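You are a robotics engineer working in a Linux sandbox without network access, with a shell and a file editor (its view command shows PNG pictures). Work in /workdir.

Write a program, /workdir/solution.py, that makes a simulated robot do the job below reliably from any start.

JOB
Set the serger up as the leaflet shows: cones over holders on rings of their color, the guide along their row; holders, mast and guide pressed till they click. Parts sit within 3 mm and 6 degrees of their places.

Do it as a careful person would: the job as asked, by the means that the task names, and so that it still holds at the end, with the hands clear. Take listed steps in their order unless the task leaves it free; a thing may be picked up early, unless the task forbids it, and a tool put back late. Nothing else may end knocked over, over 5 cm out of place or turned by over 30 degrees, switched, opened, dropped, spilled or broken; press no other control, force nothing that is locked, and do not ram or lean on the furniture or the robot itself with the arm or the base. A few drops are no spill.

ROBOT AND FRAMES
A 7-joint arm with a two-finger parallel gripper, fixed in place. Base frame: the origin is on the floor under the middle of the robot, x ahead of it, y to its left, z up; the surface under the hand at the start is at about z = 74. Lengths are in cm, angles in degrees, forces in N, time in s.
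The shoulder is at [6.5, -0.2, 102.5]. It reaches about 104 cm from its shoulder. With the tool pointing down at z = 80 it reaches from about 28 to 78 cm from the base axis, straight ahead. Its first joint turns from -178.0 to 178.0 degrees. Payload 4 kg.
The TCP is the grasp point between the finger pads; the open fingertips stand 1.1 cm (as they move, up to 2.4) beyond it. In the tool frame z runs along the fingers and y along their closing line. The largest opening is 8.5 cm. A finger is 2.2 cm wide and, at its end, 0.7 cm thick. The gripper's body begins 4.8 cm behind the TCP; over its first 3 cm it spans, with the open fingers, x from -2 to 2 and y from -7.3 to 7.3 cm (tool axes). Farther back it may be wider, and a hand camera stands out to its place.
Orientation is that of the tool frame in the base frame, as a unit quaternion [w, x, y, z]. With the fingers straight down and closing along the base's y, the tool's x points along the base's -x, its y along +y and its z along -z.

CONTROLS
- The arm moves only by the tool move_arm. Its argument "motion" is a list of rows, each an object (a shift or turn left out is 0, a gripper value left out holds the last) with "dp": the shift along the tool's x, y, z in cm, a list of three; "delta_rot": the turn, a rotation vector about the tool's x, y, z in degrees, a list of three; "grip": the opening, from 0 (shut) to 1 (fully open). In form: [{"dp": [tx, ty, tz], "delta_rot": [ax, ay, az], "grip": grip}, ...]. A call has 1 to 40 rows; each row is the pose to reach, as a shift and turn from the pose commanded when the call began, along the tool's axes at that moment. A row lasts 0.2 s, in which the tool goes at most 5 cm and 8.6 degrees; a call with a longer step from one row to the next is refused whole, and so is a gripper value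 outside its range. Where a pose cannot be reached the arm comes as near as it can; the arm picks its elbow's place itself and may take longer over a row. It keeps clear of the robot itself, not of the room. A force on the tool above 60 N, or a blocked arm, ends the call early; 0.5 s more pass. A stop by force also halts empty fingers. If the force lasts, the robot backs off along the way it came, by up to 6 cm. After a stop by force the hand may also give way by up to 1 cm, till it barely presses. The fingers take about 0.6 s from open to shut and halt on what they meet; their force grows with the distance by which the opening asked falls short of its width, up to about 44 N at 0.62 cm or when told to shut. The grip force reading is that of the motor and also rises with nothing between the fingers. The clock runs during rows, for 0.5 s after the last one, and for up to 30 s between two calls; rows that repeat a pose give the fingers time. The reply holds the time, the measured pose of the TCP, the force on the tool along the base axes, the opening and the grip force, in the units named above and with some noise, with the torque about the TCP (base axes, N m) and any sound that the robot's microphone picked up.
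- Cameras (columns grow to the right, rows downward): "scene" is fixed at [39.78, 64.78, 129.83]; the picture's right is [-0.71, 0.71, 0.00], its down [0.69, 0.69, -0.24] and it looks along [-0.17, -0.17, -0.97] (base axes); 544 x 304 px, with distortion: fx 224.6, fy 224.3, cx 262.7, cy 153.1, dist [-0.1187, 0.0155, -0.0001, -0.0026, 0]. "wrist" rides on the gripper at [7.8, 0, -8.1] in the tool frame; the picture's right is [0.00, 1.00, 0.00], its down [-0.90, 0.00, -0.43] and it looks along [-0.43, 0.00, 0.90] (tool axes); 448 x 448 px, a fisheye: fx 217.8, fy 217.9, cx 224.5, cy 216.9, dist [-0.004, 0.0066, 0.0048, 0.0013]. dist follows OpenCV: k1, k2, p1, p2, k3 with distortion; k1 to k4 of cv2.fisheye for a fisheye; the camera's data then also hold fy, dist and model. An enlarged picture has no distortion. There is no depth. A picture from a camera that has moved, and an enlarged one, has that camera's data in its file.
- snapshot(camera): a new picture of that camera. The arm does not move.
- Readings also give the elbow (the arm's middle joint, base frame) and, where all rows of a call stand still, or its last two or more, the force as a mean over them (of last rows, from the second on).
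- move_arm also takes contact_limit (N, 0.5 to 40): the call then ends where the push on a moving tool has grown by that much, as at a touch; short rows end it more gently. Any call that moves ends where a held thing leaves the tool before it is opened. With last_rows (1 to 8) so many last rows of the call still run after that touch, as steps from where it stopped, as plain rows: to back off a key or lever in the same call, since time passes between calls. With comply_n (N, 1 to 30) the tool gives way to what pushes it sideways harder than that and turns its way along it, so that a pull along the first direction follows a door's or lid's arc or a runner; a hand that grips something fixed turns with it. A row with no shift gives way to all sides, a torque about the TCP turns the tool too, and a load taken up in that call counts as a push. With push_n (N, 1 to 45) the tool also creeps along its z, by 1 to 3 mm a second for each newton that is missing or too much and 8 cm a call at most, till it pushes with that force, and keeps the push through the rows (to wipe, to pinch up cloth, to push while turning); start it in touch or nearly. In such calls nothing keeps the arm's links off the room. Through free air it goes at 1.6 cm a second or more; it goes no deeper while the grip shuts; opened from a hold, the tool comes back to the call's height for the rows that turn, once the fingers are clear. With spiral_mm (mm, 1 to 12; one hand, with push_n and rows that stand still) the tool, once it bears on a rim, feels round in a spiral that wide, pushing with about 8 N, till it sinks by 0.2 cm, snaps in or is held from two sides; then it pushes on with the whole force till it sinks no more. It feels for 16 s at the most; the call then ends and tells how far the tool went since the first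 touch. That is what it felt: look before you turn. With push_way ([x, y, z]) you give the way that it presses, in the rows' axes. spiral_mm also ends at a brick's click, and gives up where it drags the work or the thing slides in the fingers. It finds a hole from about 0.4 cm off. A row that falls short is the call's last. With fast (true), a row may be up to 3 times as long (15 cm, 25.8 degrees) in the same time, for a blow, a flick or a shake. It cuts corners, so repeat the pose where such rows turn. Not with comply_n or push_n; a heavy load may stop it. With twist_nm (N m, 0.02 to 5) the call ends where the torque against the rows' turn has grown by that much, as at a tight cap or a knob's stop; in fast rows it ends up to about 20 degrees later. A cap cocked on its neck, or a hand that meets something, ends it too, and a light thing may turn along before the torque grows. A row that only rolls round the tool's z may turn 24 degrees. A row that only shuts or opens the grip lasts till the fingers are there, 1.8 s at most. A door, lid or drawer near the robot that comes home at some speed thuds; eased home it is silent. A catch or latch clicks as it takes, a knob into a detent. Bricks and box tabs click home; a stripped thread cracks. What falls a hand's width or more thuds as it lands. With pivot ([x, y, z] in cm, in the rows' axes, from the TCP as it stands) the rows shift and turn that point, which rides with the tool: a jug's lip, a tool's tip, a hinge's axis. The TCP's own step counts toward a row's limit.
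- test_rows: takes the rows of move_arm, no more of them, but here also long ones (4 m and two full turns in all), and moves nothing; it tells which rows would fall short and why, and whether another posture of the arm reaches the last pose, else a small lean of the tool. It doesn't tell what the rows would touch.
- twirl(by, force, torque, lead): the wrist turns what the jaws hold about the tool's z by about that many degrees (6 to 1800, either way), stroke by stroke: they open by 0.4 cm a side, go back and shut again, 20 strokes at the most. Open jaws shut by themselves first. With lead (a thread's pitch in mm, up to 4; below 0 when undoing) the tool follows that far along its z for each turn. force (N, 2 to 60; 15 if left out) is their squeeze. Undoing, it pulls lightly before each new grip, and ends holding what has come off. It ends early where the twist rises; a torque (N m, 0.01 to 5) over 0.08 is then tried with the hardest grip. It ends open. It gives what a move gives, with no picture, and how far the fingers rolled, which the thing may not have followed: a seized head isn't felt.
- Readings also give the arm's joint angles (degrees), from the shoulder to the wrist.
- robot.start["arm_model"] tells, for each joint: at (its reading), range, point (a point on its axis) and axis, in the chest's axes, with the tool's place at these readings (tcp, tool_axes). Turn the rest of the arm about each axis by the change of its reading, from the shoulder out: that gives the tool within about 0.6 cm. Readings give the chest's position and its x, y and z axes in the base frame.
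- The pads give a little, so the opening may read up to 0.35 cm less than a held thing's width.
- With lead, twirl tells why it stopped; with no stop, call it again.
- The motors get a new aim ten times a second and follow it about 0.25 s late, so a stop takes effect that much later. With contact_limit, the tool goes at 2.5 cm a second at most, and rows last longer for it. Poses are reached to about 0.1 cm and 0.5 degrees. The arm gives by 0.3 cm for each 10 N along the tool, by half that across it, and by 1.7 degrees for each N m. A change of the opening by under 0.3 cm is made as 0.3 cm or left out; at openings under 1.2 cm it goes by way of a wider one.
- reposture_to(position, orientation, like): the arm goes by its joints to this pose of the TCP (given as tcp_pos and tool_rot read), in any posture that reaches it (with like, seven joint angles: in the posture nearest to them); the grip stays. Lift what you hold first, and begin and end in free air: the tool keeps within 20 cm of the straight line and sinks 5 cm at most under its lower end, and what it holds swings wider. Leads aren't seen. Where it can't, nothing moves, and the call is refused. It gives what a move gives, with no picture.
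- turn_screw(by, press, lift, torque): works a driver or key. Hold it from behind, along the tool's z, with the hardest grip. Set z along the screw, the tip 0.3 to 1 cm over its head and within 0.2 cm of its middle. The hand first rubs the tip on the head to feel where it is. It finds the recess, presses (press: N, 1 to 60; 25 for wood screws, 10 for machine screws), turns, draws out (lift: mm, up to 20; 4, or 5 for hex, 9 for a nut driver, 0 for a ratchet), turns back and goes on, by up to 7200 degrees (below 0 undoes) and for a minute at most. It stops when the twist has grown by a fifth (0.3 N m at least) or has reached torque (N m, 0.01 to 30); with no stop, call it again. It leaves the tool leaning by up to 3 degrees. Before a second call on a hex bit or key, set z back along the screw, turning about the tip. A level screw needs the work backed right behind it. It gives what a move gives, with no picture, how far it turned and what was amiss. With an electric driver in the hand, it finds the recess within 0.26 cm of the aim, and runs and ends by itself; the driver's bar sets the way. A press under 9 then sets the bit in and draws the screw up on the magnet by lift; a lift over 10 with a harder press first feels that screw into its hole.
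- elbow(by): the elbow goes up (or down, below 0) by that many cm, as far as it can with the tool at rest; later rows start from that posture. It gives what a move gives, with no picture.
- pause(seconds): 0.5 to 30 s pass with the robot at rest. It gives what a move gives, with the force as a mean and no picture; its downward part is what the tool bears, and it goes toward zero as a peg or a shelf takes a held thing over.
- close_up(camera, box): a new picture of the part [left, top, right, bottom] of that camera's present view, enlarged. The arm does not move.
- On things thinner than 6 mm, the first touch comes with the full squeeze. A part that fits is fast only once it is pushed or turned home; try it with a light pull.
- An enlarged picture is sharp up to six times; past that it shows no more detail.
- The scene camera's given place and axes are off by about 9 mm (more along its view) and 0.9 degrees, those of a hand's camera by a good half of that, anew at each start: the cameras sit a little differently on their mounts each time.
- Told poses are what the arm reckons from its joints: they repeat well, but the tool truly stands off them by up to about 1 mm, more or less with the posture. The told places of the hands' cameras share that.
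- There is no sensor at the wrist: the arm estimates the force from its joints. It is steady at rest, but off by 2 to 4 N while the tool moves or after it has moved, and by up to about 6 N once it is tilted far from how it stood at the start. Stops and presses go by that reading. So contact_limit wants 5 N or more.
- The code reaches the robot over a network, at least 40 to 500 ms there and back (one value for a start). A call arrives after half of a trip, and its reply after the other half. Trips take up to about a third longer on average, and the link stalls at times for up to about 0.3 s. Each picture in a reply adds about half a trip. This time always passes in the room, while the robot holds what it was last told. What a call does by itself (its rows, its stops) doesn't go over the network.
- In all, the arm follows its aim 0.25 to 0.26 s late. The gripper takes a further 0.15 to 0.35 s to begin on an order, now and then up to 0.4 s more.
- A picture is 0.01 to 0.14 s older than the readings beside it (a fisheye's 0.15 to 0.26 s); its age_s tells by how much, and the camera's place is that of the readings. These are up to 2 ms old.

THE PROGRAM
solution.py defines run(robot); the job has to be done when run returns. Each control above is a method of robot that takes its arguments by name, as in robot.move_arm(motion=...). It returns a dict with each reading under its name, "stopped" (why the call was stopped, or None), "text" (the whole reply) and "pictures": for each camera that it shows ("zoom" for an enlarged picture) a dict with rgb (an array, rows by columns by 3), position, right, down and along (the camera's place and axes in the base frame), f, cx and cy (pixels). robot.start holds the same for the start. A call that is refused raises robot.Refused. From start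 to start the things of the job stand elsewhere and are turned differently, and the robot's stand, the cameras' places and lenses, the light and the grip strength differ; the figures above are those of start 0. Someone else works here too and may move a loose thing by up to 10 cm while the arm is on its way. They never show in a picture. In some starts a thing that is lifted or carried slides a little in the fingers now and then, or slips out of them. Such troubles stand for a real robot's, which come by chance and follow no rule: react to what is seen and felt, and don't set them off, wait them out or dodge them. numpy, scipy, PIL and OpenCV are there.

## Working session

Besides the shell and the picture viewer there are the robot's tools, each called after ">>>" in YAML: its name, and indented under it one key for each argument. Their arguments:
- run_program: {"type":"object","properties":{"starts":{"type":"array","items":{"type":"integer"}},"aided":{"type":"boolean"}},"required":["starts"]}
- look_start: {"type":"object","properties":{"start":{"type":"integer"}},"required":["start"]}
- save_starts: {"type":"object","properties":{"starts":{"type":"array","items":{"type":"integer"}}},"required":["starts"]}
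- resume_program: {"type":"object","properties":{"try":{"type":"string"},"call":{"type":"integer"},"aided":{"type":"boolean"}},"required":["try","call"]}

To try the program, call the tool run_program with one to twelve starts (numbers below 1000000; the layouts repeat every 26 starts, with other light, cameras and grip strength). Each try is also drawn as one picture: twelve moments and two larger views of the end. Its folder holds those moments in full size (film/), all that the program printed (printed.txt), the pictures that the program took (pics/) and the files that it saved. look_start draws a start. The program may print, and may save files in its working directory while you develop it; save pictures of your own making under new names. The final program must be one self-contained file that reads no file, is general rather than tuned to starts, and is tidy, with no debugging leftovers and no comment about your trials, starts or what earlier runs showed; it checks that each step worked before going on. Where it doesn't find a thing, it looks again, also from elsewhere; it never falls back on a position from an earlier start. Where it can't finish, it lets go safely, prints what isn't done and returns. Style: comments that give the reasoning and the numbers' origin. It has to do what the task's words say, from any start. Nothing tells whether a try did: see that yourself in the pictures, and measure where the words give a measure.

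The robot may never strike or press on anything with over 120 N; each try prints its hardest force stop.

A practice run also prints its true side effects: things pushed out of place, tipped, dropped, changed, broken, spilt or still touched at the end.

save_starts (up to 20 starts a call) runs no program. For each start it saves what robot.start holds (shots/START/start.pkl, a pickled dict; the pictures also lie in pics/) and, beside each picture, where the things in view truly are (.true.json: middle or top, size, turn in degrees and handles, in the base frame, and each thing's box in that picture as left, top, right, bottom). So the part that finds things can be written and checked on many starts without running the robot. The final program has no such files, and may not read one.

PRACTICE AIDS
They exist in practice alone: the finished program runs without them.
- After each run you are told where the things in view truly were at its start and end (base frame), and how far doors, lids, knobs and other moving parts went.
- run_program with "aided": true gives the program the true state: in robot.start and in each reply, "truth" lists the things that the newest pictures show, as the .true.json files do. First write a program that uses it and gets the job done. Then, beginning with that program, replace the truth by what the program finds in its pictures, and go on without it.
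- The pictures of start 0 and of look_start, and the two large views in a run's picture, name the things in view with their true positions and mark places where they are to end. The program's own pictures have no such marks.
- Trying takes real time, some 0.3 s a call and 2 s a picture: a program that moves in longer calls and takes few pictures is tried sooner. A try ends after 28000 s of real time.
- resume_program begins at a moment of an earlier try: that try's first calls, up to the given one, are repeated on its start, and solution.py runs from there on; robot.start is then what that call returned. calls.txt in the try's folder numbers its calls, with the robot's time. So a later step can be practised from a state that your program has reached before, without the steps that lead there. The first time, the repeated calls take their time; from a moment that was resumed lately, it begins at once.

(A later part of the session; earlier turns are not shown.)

```bash
cd /workdir; cat > dev/lg.sh <<'EOF'
# lg.sh RUN from to : condensed log between two call numbers
awk -v a=$2 -v b=$3 '/^  #/{n=substr($1,2)+0} n>=a&&n<=b' /workdir/runs/$1/log.txt | grep -v " pic " | sed -E "s/install>//; s/ j3=-?[0-9]+//; s/\{'contact_limit': 7.0\}//; s/'stopped': 'stopped in //; s/ +/ /g; s/, /,/g; s/\[ /[/g; s/ \]/]/g" | cut -c1-${4:-170}
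EOF
grep -n ">>>" runs/015_start7/log.txt; tail -1 runs/015_start7/log.txt; grep -c " pic " runs/015_start7/log.txt; sh dev/lg.sh 015_start7 36 85; sh dev/lg.sh 015_start7 86 600 | grep "enter>feel\|press\|let_go>grip\|>>>"
```

```text
369:>>> cone: things are no longer where they were
764:>>> done
cpu 70
192
 #36 89s search>scan p[49.45,-16.87,110.81] a[-20.9,14.8,0.2] F[-1.4,-0.7,-0.1] w8.52 f0 
 #37 91s search>scan p[43.28,-23.6,111.02] a[-32.5,14.9,0.0] F[-0.3,0.2,-0.6] w8.52 f0 
 fit trim catcher 0.85 at [-12.8 -43.16 0.] tilt 0.0 moved [0.09 0.1 0.] [0. 0. 1.6] truth off [0.04 -0.06 0.] tilt 0
 fit guide 0.87 at [-2.02 -32.46 0.] tilt 0.0 moved [-0.03 -0.05 0.] [0. 0. 0.2] truth off [-0.04 0. 0.15] tilt 0
 #41 102s pick>search>scan p[51.04,16.12,110.89] a[19.5,14.9,-0.1] F[-1.6,0.3,0.8] w8.52 f0 
 #43 105s pick>grip p[51.05,16.09,110.9] a[19.5,14.9,-0.1] F[-1.6,0.3,0.9] w3.96 f0 
 #44 108s pick p[60.38,19.44,87.02] a[60.0,0.2,0.1] F[-1.4,-0.2,-0.8] w3.96 f0 
 fit holder 0.75 at [9.06 8.24 0.] tilt 0.0 moved [0.06 -0.14 0.] [0. 0. 0.] truth off [0.09 -0.13 0.] tilt 0
 #47 112s pick>feel p[60.41,19.24,81.98] a[60.0,-0.3,-0.1] F[-0.7,-0.4,-0.4] w3.96 f0 
 fit holder 0.76 at [9.08 8.25 0.] tilt 0.0 moved [0.02 0.01 0.] [0. 0. 0.] truth off [0.11 -0.12 0.] tilt 0
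 #50 116s pick>feel p[60.4,19.29,79.22] a[60.0,0.1,0.1] F[-1.7,0.3,0.3] w3.96 f0 
 #51 118s pick>grip p[60.42,19.27,79.21] a[60.0,0.1,0.1] F[-1.6,0.4,0.3] w2.2 f43 
 #52 119s pick>go p[60.36,19.28,84.7] a[60.0,0.1,0.1] F[-1.3,-0.3,0.2] w2.2 f44 
 fit holder 0.76 at [9.16 8.15 5.43] tilt 1.2 moved [-0.02 0.18 0.06] [0.4 1.1 0.] truth off [0.08 -0.16 -0.17] tilt 0
 fit holder 0.73 at [9.16 8.16 5.49] tilt 0.4 moved [-0.01 0.18 -0.] [0.2 0.4 0.] truth off [0.09 -0.12 -0.1] tilt 0
 #54 123s put p[62.72,11.21,90.89] a[30.5,-0.1,-0.2] F[-2.1,-0.7,-0.7] w2.2 f44 
 fit holder 0.81 at [11.4 0.04 11.63] tilt 1.0 moved [0.01 -0.05 0.05] [0.3 0.7 -0.] truth off [-0.04 -0.14 -0.06] tilt 0
 fit holder 0.80 at [11.41 0.03 11.68] tilt 0.4 moved [0.02 -0.04 0.] [0.2 0.2 0.] truth off [-0.02 -0.13 -0.02] tilt 0
 #56 125s put>enter>go p[62.78,11.27,88.03] a[30.5,-0.3,-0.2] F[-1.3,0.7,-0.1] w2.2 f44 
 #57 127s put>enter>settle p[62.81,11.16,88.06] a[30.5,-0.3,-0.2] F[-1.7,0.6,-0.2] w2.2 f44 
 #58 128s put>enter>settle p[62.69,11.16,88.06] a[30.5,-0.3,-0.2] F[-1.2,1.0,-0.5] w2.2 f44 
 #59 129s put>enter>settle p[62.69,11.16,88.05] a[30.5,-0.3,-0.2] F[-1.2,1.1,-0.5] w2.2 f43 
 #60 130s put>enter>settle p[62.69,11.16,88.05] a[30.5,-0.3,-0.2] F[-1.2,1.0,-0.4] w2.2 f44 
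 #61 133s put>enter>feel p[62.74,11.24,87.57] a[30.5,-0.3,-0.2] F[-1.8,0.8,1.6] w2.2 f43 {row 6: TOUCH'}
 fit holder 0.79 at [11.36 0.03 8.26] tilt 0.8 moved [-0.05 -0. 0.1] [0.1 0.6 -0.] truth off [0.02 -0.14 -0.14] tilt 1
 fit holder 0.75 at [11.38 0.04 8.34] tilt 0.2 moved [-0.04 -0. 0.02] [0. 0. -0.] truth off [0.06 -0.12 -0.06] tilt 1
 #63 135s put>enter>go p[62.72,11.25,88.03] a[30.5,-0.3,-0.2] F[-1.3,1.1,0.4] w2.2 f44 
 #64 136s put>enter>go p[62.75,11.16,88.02] a[30.0,-0.6,-0.5] F[0.2,0.4,-0.3] w2.2 f44 
 #65 137s put>enter>settle p[62.77,11.27,88.06] a[30.0,-0.6,-0.5] F[-0.2,0.6,-0.6] w2.2 f44 
 #66 139s put>enter>feel p[62.8,11.26,87.57] a[30.0,-0.6,-0.5] F[0.0,0.1,1.0] w2.2 f44 {row 6: TOUCH'}
 fit holder 0.78 at [11.42 -0.01 8.23] tilt 0.6 moved [-0.02 0.02 0.11] [0. 0.6 0.] truth off [-0.02 -0.17 -0.16] tilt 1
 fit holder 0.75 at [11.44 -0.01 8.31] tilt 0.3 moved [-0. 0.02 0.03] [0. 0. 0.] truth off [0.02 -0.15 -0.08] tilt 1
 #68 141s put>enter>go p[62.76,11.25,88.06] a[30.0,-0.6,-0.5] F[-0.8,-0.2,-0.3] w2.2 f44 
 #69 142s put>enter>go p[62.97,11.18,88.04] a[30.4,-0.7,-0.0] F[-1.5,0.2,-0.4] w2.2 f44 
 #70 144s put>enter>settle p[62.99,11.3,88.05] a[30.5,-0.7,-0.0] F[-2.3,-0.2,-0.5] w2.2 f44 
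 #71 145s put>enter>settle p[62.85,11.25,88.04] a[30.5,-0.7,-0.0] F[-2.0,0.5,-0.7] w2.2 f43 
 #72 146s put>enter>settle p[62.95,11.21,88.02] a[30.4,-0.7,-0.0] F[-2.6,-0.3,-0.7] w2.2 f44 
 #73 148s put>enter>feel p[62.97,11.2,87.57] a[30.4,-0.7,-0.0] F[-2.4,0.6,0.1] w2.2 f44 {row 7: TOUCH'}
 fit holder 0.79 at [11.56 -0.05 8.23] tilt 0.5 moved [-0.02 0.01 0.07] [-0. 0.6 0.] truth off [0.03 -0.22 -0.16] tilt 1
 fit holder 0.77 at [11.58 -0.05 8.31] tilt 0.3 moved [-0.01 0.01 0.] [0. 0. -0.] truth off [0.07 -0.2 -0.09] tilt 1
 #75 150s put>enter>go p[62.89,11.16,88.1] a[30.4,-0.7,-0.0] F[-1.2,1.3,-0.8] w2.2 f44 
 #76 152s put>enter>go p[62.89,11.42,87.99] a[30.4,-0.2,-0.4] F[-1.1,0.2,0.4] w2.2 f44 
 #77 153s put>enter>settle p[62.82,11.39,88.04] a[30.4,-0.3,-0.4] F[-1.6,-0.2,0.4] w2.2 f44 
 #78 155s put>enter>feel p[62.83,11.42,87.59] a[30.4,-0.3,-0.4] F[-1.8,0.0,2.4] w2.2 f44 {row 6: TOUCH'}
 fit holder 0.77 at [11.49 0.16 8.25] tilt 0.8 moved [0. -0. 0.08] [0. 0.7 0.] truth off [0.04 -0.2 -0.14] tilt 1
 fit holder 0.73 at [11.5 0.16 8.32] tilt 0.2 moved [0.01 0. 0.01] [0. 0.1 0.] truth off [0.07 -0.19 -0.08] tilt 1
 #80 157s put>enter>go p[62.82,11.39,88.1] a[30.4,-0.3,-0.4] F[-1.5,0.5,1.2] w2.2 f44 
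 #81 158s put>enter>go p[62.64,11.41,88.01] a[30.4,-0.7,-0.0] F[-1.0,0.3,2.7] w2.2 f44 
 #82 160s put>enter>settle p[62.77,11.41,88.01] a[30.4,-0.7,-0.0] F[-1.1,0.4,2.0] w2.2 f44 
 #83 161s put>enter>settle p[62.65,11.41,88.03] a[30.4,-0.7,-0.0] F[-0.5,-0.1,0.8] w2.2 f44 
 #84 162s put>enter>settle p[62.76,11.41,88.01] a[30.4,-0.7,-0.0] F[-1.0,-0.8,1.3] w2.2 f44 
 #85 164s put>enter>settle p[62.65,11.28,88.04] a[30.4,-0.7,-0.0] F[-0.9,-0.6,0.2] w2.2 f44 
 #86 166s put>enter>feel p[62.68,11.29,87.57] a[30.4,-0.7,-0.0] F[-1.3,-0.1,0.7] w2.2 f44 {row 6: TOUCH'}
 #91 172s put>enter>feel p[62.63,11.34,87.56] a[30.4,-0.3,-0.4] F[-0.3,0.8,0.5] w2.2 f44 {row 7: TOUCH'}
 #95 178s put>enter>feel p[62.75,11.15,86.58] a[30.4,-1.0,-0.5] F[0.5,1.3,0.9] w2.2 f43 
 #98 184s put>press p[62.72,11.11,84.05] a[30.4,-0.8,-0.7] F[-7.2,-2.7,17.4] w2.2 f44 {'push_n': 18} 
 #99 187s put>press p[62.74,11.07,82.41] a[30.4,-1.0,-0.6] F[-10.2,-2.6,21.8] w2.2 f44 {'push_n': 30} {'heard': 'snap'}
 #100 189s put>press p[62.74,11.07,82.4] a[30.4,-1.0,-0.6] F[-3.1,-2.2,1.8] w2.2 f44 {'push_n': 2} 
 #102 191s put>let_go>grip p[62.71,11.18,82.43] a[30.4,-1.0,-0.6] F[-1.7,-0.4,0.9] w3.52 f0 
 #130 237s put>enter>feel p[55.21,11.16,87.52] a[30.7,-1.9,0.3] F[0.1,-0.5,1.0] w2.4 f44 {row 6: TOUCH'}
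 #134 242s put>enter>feel p[55.2,11.17,87.48] a[30.7,-1.6,-0.4] F[-1.5,-1.8,0.6] w2.4 f44 {row 6: TOUCH'}
 #138 248s put>enter>feel p[55.4,11.19,87.62] a[30.7,-1.4,0.0] F[-0.6,-0.1,-0.2] w2.4 f44 {row 7: TOUCH'}
 #142 253s put>enter>feel p[55.31,11.3,87.61] a[30.7,-1.9,0.3] F[-1.2,1.0,0.6] w2.4 f43 {row 6: TOUCH'}
 #147 260s put>enter>feel p[55.16,11.34,87.59] a[30.7,-1.4,0.0] F[-1.0,1.3,0.1] w2.4 f44 {row 7: TOUCH'}
 #153 268s put>enter>feel p[55.17,11.19,86.69] a[30.7,-1.8,-0.6] F[-0.5,-3.8,0.4] w2.4 f44 
 #156 274s put>press p[55.15,11.09,84.07] a[30.7,-1.5,-0.4] F[-6.3,-3.8,17.4] w2.4 f44 {'push_n': 18} 
 #157 277s put>press p[55.14,11.07,82.38] a[30.6,-1.3,-0.7] F[-6.9,-7.7,27.2] w2.4 f44 {'push_n': 30} {'heard': 'snap'}
 #158 279s put>press p[55.15,11.08,82.38] a[30.6,-1.6,-0.6] F[-0.2,-5.8,1.0] w2.4 f44 {'push_n': 2} 
 #160 282s put>let_go>grip p[55.15,11.08,82.38] a[30.6,-1.7,-0.6] F[0.0,-0.6,0.4] w3.68 f0 
 #184 321s put>enter>feel p[47.52,11.11,86.6] a[30.7,-1.2,-0.0] F[-1.3,-1.2,0.8] w2.36 f43 
 #187 327s put>press p[47.53,11.03,83.98] a[30.6,-1.4,0.1] F[-5.9,-2.0,17.7] w2.36 f44 {'push_n': 18} 
 #188 330s put>press p[47.49,11.0,82.32] a[30.7,-1.4,0.3] F[-10.4,-2.5,28.4] w2.36 f44 {'push_n': 30} {'heard': 'snap'}
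 #189 332s put>press p[47.5,11.01,82.32] a[30.7,-1.6,0.2] F[-3.9,-0.6,3.5] w2.36 f44 {'push_n': 2} 
 #191 335s put>let_go>grip p[47.5,11.01,82.32] a[30.7,-1.6,0.2] F[-1.3,1.4,0.1] w3.64 f0 
 #214 372s put>enter>feel p[40.05,11.08,86.57] a[15.2,-1.3,-0.5] F[-2.9,-0.1,1.1] w2.2 f44 
 #217 378s put>press p[39.97,11.04,84.11] a[15.3,-1.1,-0.4] F[-7.9,-4.0,17.5] w2.2 f44 {'push_n': 18} 
 #218 381s put>press p[39.96,11.06,82.98] a[15.3,-1.2,-0.5] F[-7.8,-3.4,19.9] w2.2 f44 {'push_n': 30} 
 #219 383s put>press p[39.99,11.02,82.14] a[15.3,-1.0,-0.3] F[-10.9,-4.6,38.6] w2.2 f44 {'push_n': 40} {'heard': 'snap'}
 #220 385s put>press p[40.0,11.03,82.14] a[15.2,-1.0,-0.4] F[-4.4,-2.4,2.9] w2.2 f44 {'push_n': 2} 
 #222 388s put>let_go>grip p[40.0,11.03,82.14] a[15.2,-1.0,-0.4] F[-1.3,0.4,-0.2] w3.52 f0 
 #250 432s put>enter>feel p[62.71,11.1,89.96] a[30.3,0.0,0.1] F[-0.1,0.5,-1.0] w4.96 f44 
 #254 440s put>let_go>grip p[62.71,11.16,85.74] a[30.3,-0.3,-0.1] F[-1.6,-0.2,-0.4] w6.28 f0 
>>> cone: things are no longer where they were
 #267 461s let_go>grip p[48.29,43.31,89.0] a[45.0,-0.3,-0.0] F[0.0,0.5,0.8] w7.84 f0 
 #290 501s put>enter>feel p[55.11,11.08,89.98] a[45.9,-0.2,0.1] F[0.3,0.1,-1.3] w5.0 f44 
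 #294 508s put>let_go>grip p[55.11,11.09,85.77] a[45.9,-0.1,0.2] F[-0.5,1.3,1.6] w6.32 f0 
 #314 546s put>enter>feel p[47.63,11.19,89.89] a[15.4,-0.0,-0.2] F[-1.2,-0.7,-2.1] w5.0 f44 
 #318 553s put>let_go>grip p[47.64,11.18,85.71] a[15.4,-0.0,-0.1] F[-0.8,0.5,0.5] w6.32 f0 
 #345 600s put>enter>feel p[39.56,11.01,90.13] a[15.4,10.1,-0.4] F[-2.3,-1.0,-0.9] w5.0 f43 
 #349 607s put>let_go>grip p[39.61,11.0,85.9] a[15.3,10.3,-0.3] F[0.2,-0.4,-0.5] w6.28 f0 
 #376 652s put>enter>feel p[51.21,6.35,100.55] a[90.4,0.4,-0.4] F[-0.5,-0.6,-1.0] w1.48 f44 
 #380 658s put>press p[51.31,6.41,98.83] a[90.4,0.3,-0.3] F[-3.3,0.2,17.5] w1.48 f44 {'push_n': 18} {'heard': 'snap'}
 #381 660s put>press p[51.29,6.4,98.83] a[90.4,0.3,-0.3] F[-0.5,0.7,1.6] w1.48 f44 {'push_n': 2} 
 #384 663s put>let_go>grip p[51.28,6.39,98.74] a[90.4,0.9,-0.2] F[-0.2,1.6,-0.6] w2.76 f0 
 #413 709s put>enter>feel p[51.61,6.42,105.76] a[-89.3,2.3,-0.2] F[-0.9,0.0,1.0] w2.2 f44 {row 7: TOUCH'}
 #419 717s put>enter>feel p[51.55,6.38,105.78] a[-89.4,2.3,0.3] F[-1.3,0.7,0.6] w2.2 f43 {row 7: TOUCH'}
 #428 728s put>enter>feel p[51.72,6.35,105.76] a[-89.3,2.3,-0.2] F[-1.2,0.3,0.6] w2.2 f44 {row 8: TOUCH'}
 #433 735s put>enter>feel p[51.62,6.45,105.76] a[-89.4,2.4,-0.0] F[-1.3,0.3,-0.6] w2.2 f44 {row 8: TOUCH'}
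 #438 741s put>enter>feel p[51.46,6.47,105.76] a[-89.4,2.4,-0.0] F[-0.8,2.4,1.0] w2.2 f44 {row 7: TOUCH'}
 #444 748s put>enter>feel p[51.34,6.39,104.89] a[-89.4,2.4,-0.0] F[-0.4,-1.0,-1.1] w2.2 f44 
 #448 754s put>press p[51.35,6.35,104.08] a[-89.4,2.4,0.2] F[-3.0,1.0,17.9] w2.2 f44 {'push_n': 18} 
 #449 757s put>press p[51.3,6.37,103.94] a[-89.4,2.4,0.7] F[-6.8,-0.2,30.8] w2.2 f44 {'push_n': 30} {'heard': 'snap'}
 #450 759s put>press p[51.3,6.37,103.95] a[-89.4,2.4,0.5] F[-1.5,1.1,2.2] w2.2 f44 {'push_n': 2} 
 #453 762s put>let_go>grip p[51.41,6.37,103.81] a[-89.4,2.4,-0.0] F[-1.4,1.4,-0.2] w3.48 f0 
 #476 802s put>enter>feel p[48.67,-16.28,81.28] a[-91.6,-19.9,-1.8] F[-1.2,0.9,0.4] w0.28 f39 {row 7: TOUCH'}
 #484 813s put>enter>feel p[48.6,-16.37,81.29] a[-92.2,-19.9,-2.3] F[-0.4,-0.4,-0.4] w0.28 f39 {row 7: TOUCH'}
 #491 822s put>enter>feel p[48.72,-16.3,81.29] a[-92.0,-19.8,-1.8] F[-1.2,0.2,-0.3] w0.28 f38 {row 6: TOUCH'}
 #496 829s put>enter>feel p[48.63,-16.15,81.28] a[-92.0,-19.8,-1.7] F[-2.2,2.2,0.0] w0.28 f38 {row 6: TOUCH'}
 #500 834s put>enter>feel p[48.48,-16.14,81.27] a[-92.2,-19.8,-2.2] F[0.0,1.6,1.2] w0.28 f38 {row 6: TOUCH'}
 #504 840s put>enter>feel p[48.46,-16.3,81.29] a[-92.1,-20.4,-2.3] F[0.3,0.4,1.9] w0.28 f39 {row 7: TOUCH'}
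 #509 846s put>enter>feel p[48.51,-16.39,81.27] a[-91.6,-19.8,-2.1] F[-2.6,1.0,1.2] w0.28 f39 {row 6: TOUCH'}
 #517 857s put>enter>feel p[48.62,-16.46,81.3] a[-92.1,-19.8,-2.2] F[-1.0,3.0,0.1] w0.28 f38 {row 7: TOUCH'}
 #521 863s put>enter>feel p[48.86,-16.31,81.28] a[-92.1,-19.8,-2.0] F[-0.8,0.4,0.7] w0.28 f38 {row 6: TOUCH'}
 #525 868s put>enter>feel p[48.85,-16.12,81.29] a[-92.1,-19.8,-2.0] F[-1.4,1.2,0.1] w0.28 f39 {row 7: TOUCH'}
 #530 875s put>enter>feel p[48.77,-15.99,81.28] a[-91.7,-19.5,-2.4] F[0.0,1.2,0.1] w0.28 f39 {row 7: TOUCH'}
 #534 881s put>enter>feel p[48.63,-16.07,81.27] a[-92.1,-19.8,-1.9] F[-1.7,2.2,0.4] w0.28 f38 {row 6: TOUCH'}
 #538 886s put>enter>feel p[48.43,-16.07,81.28] a[-91.7,-19.9,-1.7] F[-0.9,-0.5,0.2] w0.28 f39 {row 7: TOUCH'}
 #542 892s put>enter>feel p[48.3,-16.17,81.25] a[-91.7,-19.9,-1.7] F[-1.6,2.1,-0.2] w0.28 f39 {row 7: TOUCH'}
 #548 900s put>enter>feel p[48.23,-16.27,80.4] a[-92.1,-19.4,-2.4] F[-1.2,1.4,0.4] w0.28 f38 
 #552 905s put>let_go>grip p[48.27,-16.19,79.94] a[-91.9,-19.6,-2.4] F[-1.4,0.3,-0.2] w1.6 f0 
>>> done
```

View /workdir/runs/015_start7/film.png

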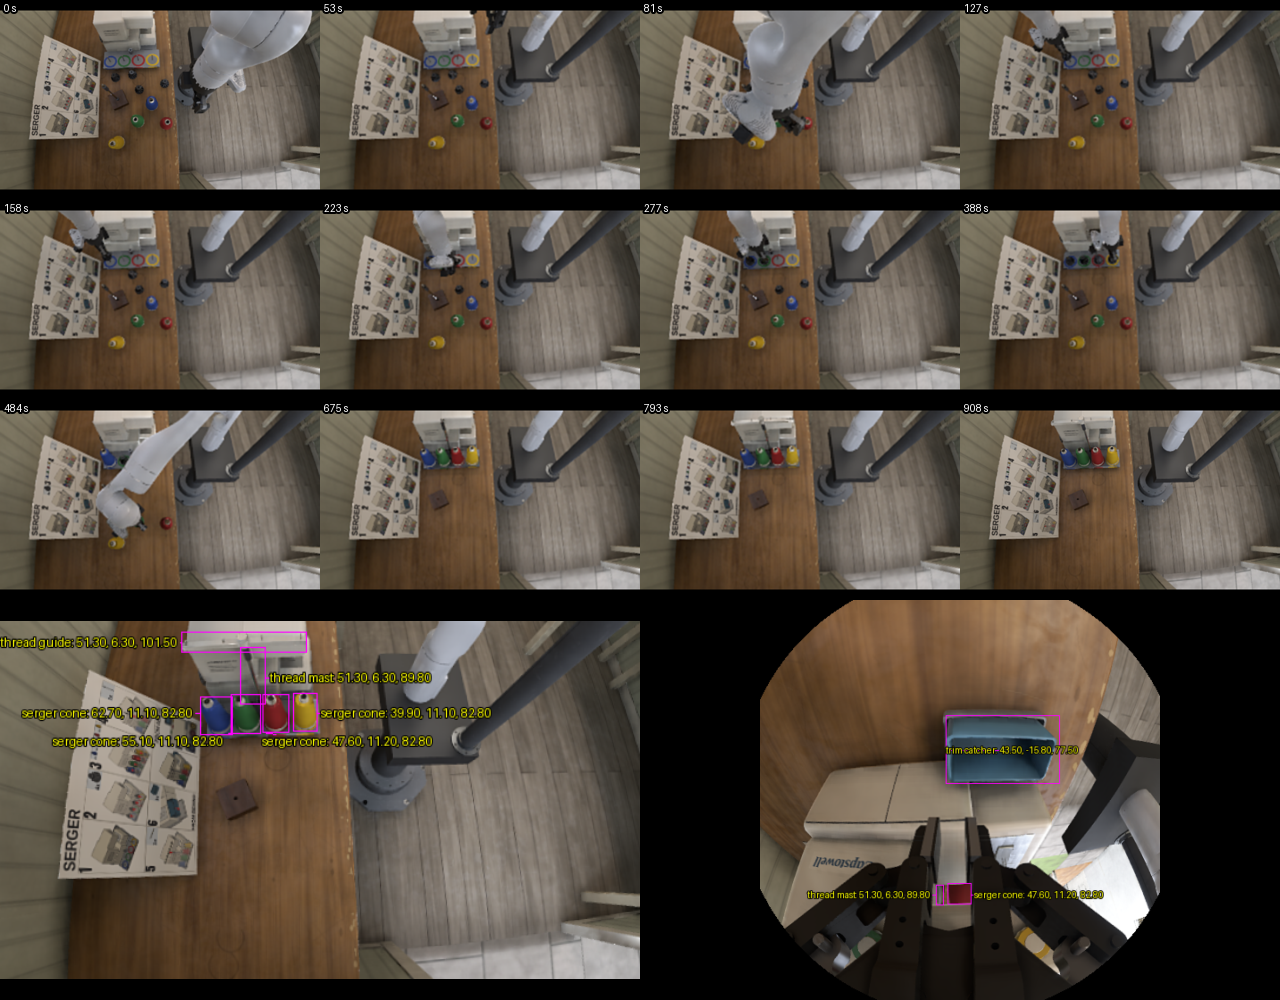

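```bash
cd /workdir/dev && wc -l p*.py hook.py && cat p1_base.py p2_arm.py
```

```text
  140 p1_base.py
  163 p2_arm.py
  136 p3_view.py
   82 p4_parts.py
  170 p5_fit.py
  253 p6_bench.py
  147 p7_job.py
   12 pm.py
   53 hook.py
 1156 total
"""Sets a serger up in the order of its leaflet: holders, cones, mast, guide, trim catcher.

Everything is found with the wrist camera. The four coloured rings give the serger's pose
and also calibrate the camera's mount. Each part is found by fitting its outline, measured
again in the fingers, put in its place, and checked there.

Units are cm, degrees and N; poses are 4 x 4 matrices. Sizes of the serger, its parts and
the hand were measured by triangulation, unless a comment names another source.
"""
from dataclasses import dataclass, field
from itertools import islice, product
from operator import itemgetter

import cv2
import numpy as np
from scipy.ndimage import maximum_filter1d, minimum_filter1d
from scipy.optimize import least_squares
from scipy.spatial.distance import cdist
from scipy.spatial.transform import Rotation


class Setback(Exception):
    """A step did not work out; it may be tried again."""


class Slipped(Setback):
    """The part is no longer between the fingers."""


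# ---------------------------------------------------------------- poses

def shift(x=0.0, y=0.0, z=0.0):
    pose = np.eye(4)
    pose[:3, 3] = x, y, z
    return pose


def turn(x=0.0, y=0.0, z=0.0):
    """The pose of a rotation vector."""
    pose = np.eye(4)
    pose[:3, :3] = cv2.Rodrigues(np.radians([x, y, z]))[0]
    return pose


inv = np.linalg.inv
norm = np.linalg.norm


def carry(pose, points):
    """Points of a pose's own frame, as seen from outside it."""
    return np.asarray(points, float) @ pose[:3, :3].T + pose[:3, 3]


def wrap(angle, period=360.0):
    return (angle + period / 2) % period - period / 2


def bearing(vector):
    return np.degrees(np.arctan2(vector[1], vector[0]))


def tilt_of(pose):
    return np.degrees(np.arccos(np.clip(pose[2, 2], -1, 1)))


def gap(a, b):
    """Distance and angle between two poses."""
    cosine = (np.trace(a[:3, :3].T @ b[:3, :3]) - 1) / 2
    return norm(a[:3, 3] - b[:3, 3]), np.degrees(np.arccos(np.clip(cosine, -1, 1)))


FINGERS_DOWN = turn(x=180)


def hand_pose(point, heading, lean=0.0, roll=0.0):
    """The camera's side of the hand faces `heading`; the fingertips swing that way by `lean`."""
    return shift(*point) @ turn(z=heading) @ turn(y=-lean) @ turn(x=roll) @ FINGERS_DOWN


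def hand_angles(pose):
    rotation = Rotation.from_matrix((pose @ FINGERS_DOWN)[:3, :3])
    heading, pitch, roll = rotation.as_euler('ZYX', degrees=True)
    return heading, -pitch, roll


# ---------------------------------------------------------------- shapes

def lathe(*profile):
    """Corner points of a round piece, from (height, radius) pairs."""
    angles = np.radians(np.arange(0, 360, 10))
    return np.vstack([np.c_[r * np.cos(angles), r * np.sin(angles), np.full(36, z)]
                      for z, r in profile])


def slab(length, width, low, high, rounding=0.0):
    """Corner points of a box with rounded upright edges."""
    disc = lathe((low, rounding), (high, rounding))[::3]
    return np.unique(np.vstack([disc + [x * (length / 2 - rounding), y * (width / 2 - rounding), 0]
                                for x, y in product((-1, 1), repeat=2)]), axis=0)


def chain(start, end, count):
    """A row of balls (x, y, z, radius); the planner sees all that moves as such balls."""
    return np.linspace(start, end, count)


def carry_balls(pose, balls):
    return np.c_[carry(pose, balls[:, :3]), balls[:, 3]]


TABLE = 74.0                 # from the task's description

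# The serger's frame: origin on the table under the middle of the ring row, x from the yellow
# ring to the blue one, y away from the machine's body.
COLOURS = ('yellow', 'red', 'green', 'blue')
RING_X = (-11.4, -3.8, 3.8, 11.4)
RING_RADII = (2.59, 3.63)
PLATE = 3.2
PLATE_GREY = (0.93, 0.98, 1.09)      # its slightly blue colour under white light
RING_Z = 3.25
PIN_TOP = 8.2
SOCKET = (0.0, -4.7, 6.2)    # its mouth
TRAY = (-7.9, -26.7, 1.0)    # the middle of its floor
MAST_FOOT = 2.6              # the rod under the collar, which goes into the socket or the block
MAST_SHOULDER = 22.5         # top of the sleeve, on which the guide comes to rest
MAST_LENGTH = 24.4
BLOCK_HEIGHT = 3.4

# Boxes (x, x, y, y, z, z) in the serger's frame.
SERGER_BOXES = np.array([
    (-12.5, 12.5, -20.5, -9.0, 14.0, 24.6),      # head
    (0.0, 12.7, -21.7, -7.8, 9.0, 24.6),         # column
    (-10.2, 11.2, -22.7, -20.0, 18.3, 21.9),     # tension dials
    (12.5, 15.2, -19.5, -10.5, 8.0, 20.0),       # hand wheel
    (-4.7, 13.2, -23.6, -5.9, 0.0, 9.6),         # bed
    (-13.2, -4.5, -21.0, -8.3, 0.0, 9.4),        # free arm
    (-13.9, 13.9, -23.6, -5.9, 0.0, 3.2),        # foot
    (-15.2, 15.2, -6.0, 4.1, 0.0, PLATE),        # ring plate
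    (-13.3, -2.5, -29.8, -23.6, 0.0, 2.2),       # tray
])


# ---------------------------------------------------------------- the arm

FULL_OPENING = 8.5
GAPE = 1.6                   # how much wider than a part the fingers are when they come for it
WRIST_TO_TCP = 30.95         # this and the links' lengths: from robot.start['arm_model']
UPPER_ARM, FOREARM = 42.1, 31.4
SHOULDER = np.array([6.0, 0.0, 102.5])
# The wrist camera on the tool, as the task describes it (columns: right, down, along, place).
CAMERA = np.array([[0, -0.903, -0.43, 7.7], [1, 0, 0, 0], [0, -0.43, 0.903, -8.1], [0, 0, 0, 1]])


def fingertip(opening):
    """How far the tips stand beyond the TCP: they swing on links of 5.7 cm, from 1.1 to 2.4."""
    return np.sqrt(5.715 ** 2 - (opening / 2 - 0.49) ** 2) - 3.27


def finger_balls(opening):
    """The fingers with their linkage."""
    y, tip = opening / 2, fingertip(opening)
    quarter = np.vstack([
        chain((0.6, y + 0.5, tip - 0.5, 0.6), (0.6, y + 0.7, tip - 3.6, 0.8), 5),
        chain((0.7, y + 1.0, tip - 4.6, 1.1), (0.9, 1.4, -8.0, 1.2), 4),
        chain((0.5, y + 2.4, tip - 5.0, 1.0), (0.5, 5.4 + opening / 9, -6.5 - opening / 4, 1.1), 4),
    ])
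    return np.vstack([quarter * (a, b, 1, 1) for a, b in product((-1, 1), repeat=2)])


HAND_BALLS = np.vstack([
    chain((0, -1.5, -7.2, 2.5), (0, 1.5, -7.2, 2.5), 2),             # palm
    chain((0, 0, -11.5, 4.1), (0, 0, -WRIST_TO_TCP, 4.9), 8),        # wrist
    chain((4.5, 0, -12.0, 1.2), (8.3, 0, -9.7, 2.3), 3),             # camera on its bracket
    chain((6.5, -3.6, -15.0, 2.4), (6.5, 3.6, -15.0, 2.4), 4),       # sensor bar above it
    chain((-4.2, -1.3, -9.2, 1.8), (-4.2, 1.3, -9.2, 1.8), 2),       # box on the hand's back
    chain((-4.2, -1.3, -11.2, 1.8), (-4.2, 1.3, -11.2, 1.8), 2),
])


def wrist_and_elbow(pose):
    """Where these joints are with the elbow up; None if the arm is too short or too folded."""
    wrist = carry(pose, (0, 0, -WRIST_TO_TCP))
    line = wrist - SHOULDER
    span, level = norm(line), norm(line[:2])
    if not 30 < span < UPPER_ARM + FOREARM - 1.0 or level < 20:
        return None
    slope = np.arctan2(line[2], level) + np.arccos(
        (span ** 2 + UPPER_ARM ** 2 - FOREARM ** 2) / (2 * span * UPPER_ARM))
    return wrist, SHOULDER + UPPER_ARM * np.r_[line[:2] / level * np.cos(slope), np.sin(slope)]


def reachable(pose):
    """Joints 6 and 7 end at 117 and 175 degrees; the margins leave room for the elbow's drift."""
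    joints = wrist_and_elbow(pose)
    if joints is None:
        return False
    forearm = (joints[0] - joints[1]) / FOREARM
    hinge = np.cross(forearm, pose[:3, 2])
    bend = np.degrees(np.arctan2(norm(hinge), forearm @ pose[:3, 2]))
    return 15 < bend < 108 and -pose[:3, 1] @ hinge > np.cos(np.radians(150)) * norm(hinge)


def azimuth(pose):
    return bearing(pose[:3, 3] - SHOULDER)


def between(start, end, step=4.0, swing=7.0):
    """Poses from start (left out) to end. They circle the shoulder, and the heading is counted
    from straight outward, so the last joint never has to pass its end."""
    def polar(pose):
        heading, lean, roll = hand_angles(pose)
        return np.array([norm(pose[:2, 3] - SHOULDER[:2]), azimuth(pose), pose[2, 3],
                         wrap(heading - azimuth(pose)), lean, roll])

    a, b = polar(start), polar(end)
    d = b - a
    length = norm([d[0], np.radians(d[1]) * max(a[0], b[0]), d[2]])
    angle = norm([d[1] + d[3], d[4]]) + abs(d[5])
    count = max(1, int(np.ceil(max(length / step, angle / swing))))
    poses = []
    for radius, around, z, heading, lean, roll in np.linspace(a, b, count + 1)[1:]:
        x, y = SHOULDER[:2] + radius * turn(z=around)[:2, 0]
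        poses.append(hand_pose((x, y, z), around + heading, lean, roll))
    return poses


class Arm:
    """Moves by absolute poses and keeps the latest readings."""

    def __init__(self, robot):
        self.robot = robot
        self.clicked = False
        self.held_width = None       # the opening at which a part was gripped
        self.read(robot.start)

    def read(self, reply):
        self.reply = reply
        self.pose = shift(*reply['tcp_pos'])
        self.pose[:3, :3] = Rotation.from_quat(np.roll(reply['tool_rot'], -1)).as_matrix()
        self.opening = reply['grip_width']
        self.force = np.array(reply.get('mean force', reply['ft_force']))
        self.clicked |= any(word in str(reply.get('heard')) for word in ('snap', 'click'))

    def send(self, poses, grip=None, **options):
        rows = []
        for pose in poses:
            step = inv(self.pose) @ pose
            rotation = Rotation.from_matrix(step[:3, :3]).as_rotvec(degrees=True)
            rows.append({'dp': step[:3, 3].tolist(), 'delta_rot': rotation.tolist()})
        if grip is not None:
            rows[0]['grip'] = float(np.clip(grip / FULL_OPENING, 0, 1))
        self.read(self.robot.move_arm(motion=rows, **options))

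    def check_hold(self):
        if self.held_width is None:
            return
        if 'left the tool' in (self.reply['stopped'] or '') or self.opening < 0.4 * self.held_width:
            self.held_width = None
            raise Slipped('it slipped out of the fingers')

    def follow(self, poses):
        """Through free air. 20 rows a call keep each call's turn well under half a circle."""
        poses = poses + poses[-1:]           # the arm lags: one more row lets it settle
        for first in range(0, len(poses), 20):
            part = poses[first:first + 20]
            self.send(part)
            self.check_hold()
            distance, angle = gap(self.pose, part[-1])
            if distance > 1.0 or angle > 3.0:
                raise Setback(f"the arm stopped short ({self.reply['stopped'] or 'out of reach'})")

    def go(self, pose, step=4.0):
        self.follow(between(self.pose, pose, step))

    def settle(self, pose, point=(0, 0, 0)):
        """Trims the sideways error that a move has left at a point of the tool. The joints stick
        and then overshoot, so each trim is a part of the error only."""
        for _ in range(4):
            error = (carry(pose, point) - carry(self.pose, point))[:2]
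            if norm(error) < 0.04:
                break
            self.follow([shift(*0.6 * error) @ self.pose])

    def feel(self, pose, limit=7.0, step=0.5):
        """Goes toward the pose until it touches something; returns the way that is left."""
        poses = between(self.pose, pose, step, swing=3.0)
        for first in range(0, len(poses), 40):
            self.send(poses[first:first + 40], contact_limit=limit)
            self.check_hold()
            if self.reply['stopped']:
                break
        return gap(self.pose, pose)[0]

    def grip(self, opening):
        self.held_width = None
        self.send([self.pose] * 2, grip=opening)

    def unwind(self, pose):
        """Goes by the joints into the posture that the planner assumes: elbow up, links in a plane."""
        x, y, z, w = Rotation.from_matrix(pose[:3, :3]).as_quat().tolist()
        like = [azimuth(pose), 10, 0, 80, 0, 70, wrap(hand_angles(pose)[0] - azimuth(pose))]
        self.read(self.robot.reposture_to(position=pose[:3, 3].tolist(), orientation=[w, x, y, z],
                                          like=[float(angle) for angle in like]))
```

```bash
cd /workdir/dev && cat p3_view.py p4_parts.py
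```

```text
# ---------------------------------------------------------------- pictures

def lookup(image, pixels):
    """The image's values at an array of pixels (rows by columns by 2); 0 outside it."""
    pixels = np.clip(pixels, -10, 2000).astype(np.float32)
    return cv2.remap(image, pixels[..., 0], pixels[..., 1], cv2.INTER_LINEAR)


def paint(image, pixels, value):
    corners = cv2.convexHull(np.int32(np.clip(pixels, -4000, 4000) * 4))
    cv2.fillConvexPoly(image, corners, value, shift=2)


class View:
    """A picture of the wrist camera, fisheye or enlarged, with the camera's true pose."""

    def __init__(self, picture, mount):
        self.rgb = cv2.GaussianBlur(np.asarray(picture['rgb'], np.float32), (0, 0), 0.8)
        self.focal = np.array([picture['f'], picture.get('fy', picture['f'])])
        self.centre = np.array([picture['cx'], picture['cy']])
        self.fisheye = picture['dist'] if picture.get('model') == 'fisheye' else None
        self.told = np.eye(4)
        self.told[:3] = np.transpose([picture[key] for key in ('right', 'down', 'along', 'position')])
        self.clear = np.ones(self.rgb.shape[:2], np.float32)     # 0 where something is in the way
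        self.remount(mount)

    def remount(self, mount):
        self.pose = self.told @ mount
        self.eye = self.pose[:3, 3]

    def project(self, points):
        local = (np.asarray(points) - self.eye) @ self.pose[:3, :3]
        if self.fisheye is None:
            scale = 1 / np.maximum(local[..., 2:], 0.1)
        else:
            off = np.maximum(norm(local[..., :2], axis=-1, keepdims=True), 1e-9)
            angle = np.arctan2(off, local[..., 2:])
            scale = angle * np.polyval([*self.fisheye[::-1], 1], angle ** 2) / off
        return local[..., :2] * scale * self.focal + self.centre

    def cover(self, points):
        paint(self.clear, self.project(points), 0)


def level_grid(middle, half, cell, z):
    """Points of a level square; looking them up in a picture gives a map seen from above."""
    ticks = np.arange(-half, half + cell / 2, cell)
    x, y = np.meshgrid(middle[0] + ticks, middle[1] + ticks)
    return np.dstack([x, y, np.full_like(x, z)])


def band(inner, outer, cell):
    """A kernel that averages over a ring."""
    ticks = np.arange(-int(outer / cell), int(outer / cell) + 1) * cell
    radius = np.hypot(*np.meshgrid(ticks, ticks))
    kernel = ((radius >= inner) & (radius <= outer)).astype(np.float32)
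    return kernel / kernel.sum()


# ---------------------------------------------------------------- the rings

# Each ring's colour against grey, as weights on red, green and blue.
RING_TINTS = np.float32([(0.5, 0.5, -1), (1, -1, 0), (-1, 1, 0), (-0.5, -0.5, 1)])


def spot_rings(view):
    """The serger's rough pose, or None: where all four rings stand out, in a row and in order."""
    cell = 0.4
    grid = level_grid(view.eye, 50, cell, TABLE + PLATE)
    tints = np.log(lookup(view.rgb, view.project(grid)) + 10) @ RING_TINTS.T
    ring = cv2.filter2D(tints, -1, band(2.7, 3.5, cell))
    inside = cv2.filter2D(tints, -1, band(0.0, 2.2, cell))
    contrast = ring - np.maximum(inside, 0)
    best, pose = 0.15, None                  # a ring gives 0.35 or more, wood grain next to 0
    for yaw in range(0, 360, 2):
        along = turn(z=yaw)[:2, 0] / cell
        rows = [cv2.warpAffine(contrast[..., k], np.c_[np.eye(2), -x * along], grid.shape[:2])
                for k, x in enumerate(RING_X)]
        score = np.prod(np.maximum(rows, 0), axis=0) ** 0.25 * (np.min(rows, axis=0) > 0.1)
        if score.max() > best:
            x, y, _ = grid.reshape(-1, 3)[score.argmax()]
            best, pose = score.max(), shift(x, y, TABLE) @ turn(z=yaw)
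    return pose


def ring_edges(view, serger, search):
    """The rings' edges within `search` cm of where they are expected: for each its point in the
    serger's frame, the pixel where it was seen, and the edge's normal in cm per pixel."""
    offsets = np.linspace(-search, search, 41)
    spokes = lathe((0, 1))
    found = []
    for (x, tint), (radius, sign) in product(zip(RING_X, RING_TINTS), zip(RING_RADII, (1, -1))):
        def pixels(radii, directions=spokes):
            return view.project(carry(serger, radii * directions + (x, 0, RING_Z)))

        lines = pixels((radius + offsets)[:, None], spokes[:, None])
        profile = sign * lookup(view.rgb @ tint, lines)
        slope = np.gradient(profile, axis=1)
        peak = np.maximum(slope - slope.max(axis=1, keepdims=True) / 2, 1e-9)
        seen = pixels(radius + (peak @ offsets / peak.sum(axis=1))[:, None])
        tangent = pixels(radius, np.roll(spokes, 1, 0)) - pixels(radius, np.roll(spokes, -1, 0))
        normal = tangent[:, ::-1] * (1, -1)
        normal *= 2 * search / np.sum(normal * (lines[:, -1] - lines[:, 0]), axis=1, keepdims=True)
        good = (lookup(view.clear, lines).min(axis=1) > 0.99) & (np.ptp(profile, axis=1) > 12)
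        good &= peak.sum(axis=1) > 2
        found.append(np.c_[radius * spokes + (x, 0, RING_Z), seen, normal][good])
    return np.vstack(found)


def fit_rings(views, serger, mount, searches, free_mount):
    """Refines the serger's pose, and with `free_mount` the camera's mount as well.
    Also returns how many edge points agree to half a millimetre."""
    # The mount is off by about 0.5 cm and 0.5 degrees (task); the table's height is known.
    spread = np.array([5, 5, 10] + [0.5] * 6 * free_mount)

    def unpack(x):
        x = np.r_[x * spread, np.zeros(6)]
        return serger @ shift(*x[:2]) @ turn(z=x[2]), mount @ shift(*x[3:6]) @ turn(*x[6:9])

    def misfit(x):
        new_serger, new_mount = unpack(x)
        rows = []
        for view, edge in zip(views, edges):
            view.remount(new_mount)
            miss = view.project(carry(new_serger, edge[:, :3])) - edge[:, 3:5]
            rows.append(np.sum(miss * edge[:, 5:], axis=1))
        return np.concatenate(rows + [0.05 * x])

    for search in searches:
        edges = [ring_edges(view, serger, search) for view in views]
        result = least_squares(misfit, np.zeros(len(spread)), loss='soft_l1', f_scale=0.05)
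        agreeing = np.sum(abs(misfit(result.x)[:-len(spread)]) < 0.05)
        serger, mount = unpack(result.x)
    return serger, mount, agreeing


# ---------------------------------------------------------------- the parts

@dataclass(eq=False)
class Kind:
    """A sort of part. Its frame has the origin in the middle of its foot, and z up."""
    name: str
    pieces: list                 # convex pieces; a flat one stands for a rim or a hole
    balls: np.ndarray            # its bulk, for the planner
    period: int = 0              # the turn after which it looks the same; 0 if it is round
    width: float = 0.0           # between the fingers
    holds: list = field(default_factory=list)        # (point between the pads, heading, cost)
    depth: float = 0.0           # how far the fingertips reach past that point
    entry: float = 0.0           # its height over its seat where it meets pin, socket or tray
    clicks: bool = False

    def corners(self, pose):
        return carry(pose, np.vstack(self.pieces))

    def stances(self):
        """The ways it can stand, in steps that move its ends by about a centimetre."""
        step = min(10, int(110 / np.ptp(self.corners(np.eye(4))[:, 0])))
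        return [turn(z=yaw) for yaw in range(0, self.period or 1, step)]


def all_round(z):
    return [((0, 0, z), heading, 0) for heading in range(0, 360, 15)]


# Held by its neck: if the fingers slide in a hard press, they come to rest on the ribs.
HOLDER = Kind(
    'holder',
    [lathe((0, 2.45), (0.1, 2.45), (2.1, 1.75)), lathe((2.2, 1.2), (3.85, 1.2)),
     lathe((4, 1.16)), lathe((4.01, 0.33))],
    np.vstack([np.c_[lathe((0.9, 1.5))[::6], np.full(6, 1.1)], [(0, 0, 3, 1.5)]]),
    width=2.35, holds=all_round(3.45), depth=0.7, entry=PIN_TOP - PLATE, clicks=True)
CONE = Kind(
    'cone',
    [lathe((0, 3.1), (1.5, 2.9)), lathe((1.5, 3.17), (9.9, 2.03)), lathe((9.9, 2.03)),
     lathe((10, 1.21), (11.05, 0.99)), lathe((11.05, 0.73))],
    np.vstack([np.c_[lathe((1, 2))[::6], np.full(6, 1.3)], chain((0, 0, 3, 3), (0, 0, 9, 2.4), 4)]),
    width=4.9, holds=all_round(7.0), depth=0.5, entry=PIN_TOP - PLATE)
MAST = Kind(
    'mast',
    [lathe((0, 0.39), (2.8, 0.39)), lathe((2.8, 0.75), (4.2, 0.75)),
     lathe((4.2, 0.39), (18.8, 0.39)), lathe((18.8, 0.75), (MAST_SHOULDER, 0.75)),
     lathe((MAST_SHOULDER, 0.39), (24.25, 0.39)), lathe((MAST_LENGTH, 0.33))],
    chain((0, 0, 0.6, 0.9), (0, 0, 23.8, 0.9), 18),
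    width=1.55, holds=all_round(20.5), depth=1.8, entry=MAST_FOOT, clicks=True)
# Held by its hub, best across the bar, which then takes the fingertips' push.
GUIDE = Kind(
    'guide',
    [slab(24.9, 1.38, 0.2, 1.15), lathe((0.2, 1.08), (2.45, 1.08)), lathe((2.5, 1.06))],
    np.vstack([chain((-12, 0, 0.9, 1.1), (12, 0, 0.9, 1.1), 17), [(0, 0, 1.3, 1.5)]]),
    period=180, width=2.15, depth=0.65, entry=MAST_LENGTH - MAST_SHOULDER, clicks=True,
    holds=[(point, heading, abs(heading % 180 - 90)) for point, heading, _ in all_round(2.0)])
# Pinched by one wall, so that the thin box isn't squeezed; a long wall keeps it nearer level.
CATCHER = Kind(
    'trim catcher',
    [np.vstack([slab(9.5, 4.7, 0, 0, 0.5), slab(9.95, 5.16, 5, 5, 0.5)]),
     slab(9.95, 5.16, 5, 5, 0.5), slab(9.42, 4.64, 5.01, 5.01, 0.35)],
    np.array(list(product((-3.9, -1.3, 1.3, 3.9), (-1.5, 1.5), (1.2, 3.8), (1.5,)))),
    period=180, width=0.25, depth=1.3, entry=1.2,
    holds=[((0, y, 3.7), heading, 0) for y, heading in product((-2.43, 2.43), (0, 180))]
    + [((x, 0, 3.7), heading, 100) for x, heading in product((-4.82, 4.82), (90, 270))])
# The mast's block and the leaflet (an A3 card that leans back) stay where they are.
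BLOCK = Kind(
    'mast block', [slab(8, 8, 0, BLOCK_HEIGHT), slab(8, 8, BLOCK_HEIGHT, BLOCK_HEIGHT)],
    np.array(list(product(*[(-3.1, -1, 1, 3.1)] * 2, (2.4,), (1.4,)))), period=90)
LEAFLET = Kind(
    'leaflet', [np.array([(x, y, 1.96 * y) for x, y in product((-21, 21), (0, 4))])],
    np.vstack([chain((x, 1.2, 0.5, 1.5), (x, 14, 25.5, 1.5), 12) for x in np.linspace(-20, 20, 17)]),
    period=360)


@dataclass(eq=False)
class Part:
    kind: Kind
    paint: str
    pose: np.ndarray = None      # None while it isn't known
    seated: bool = False
```

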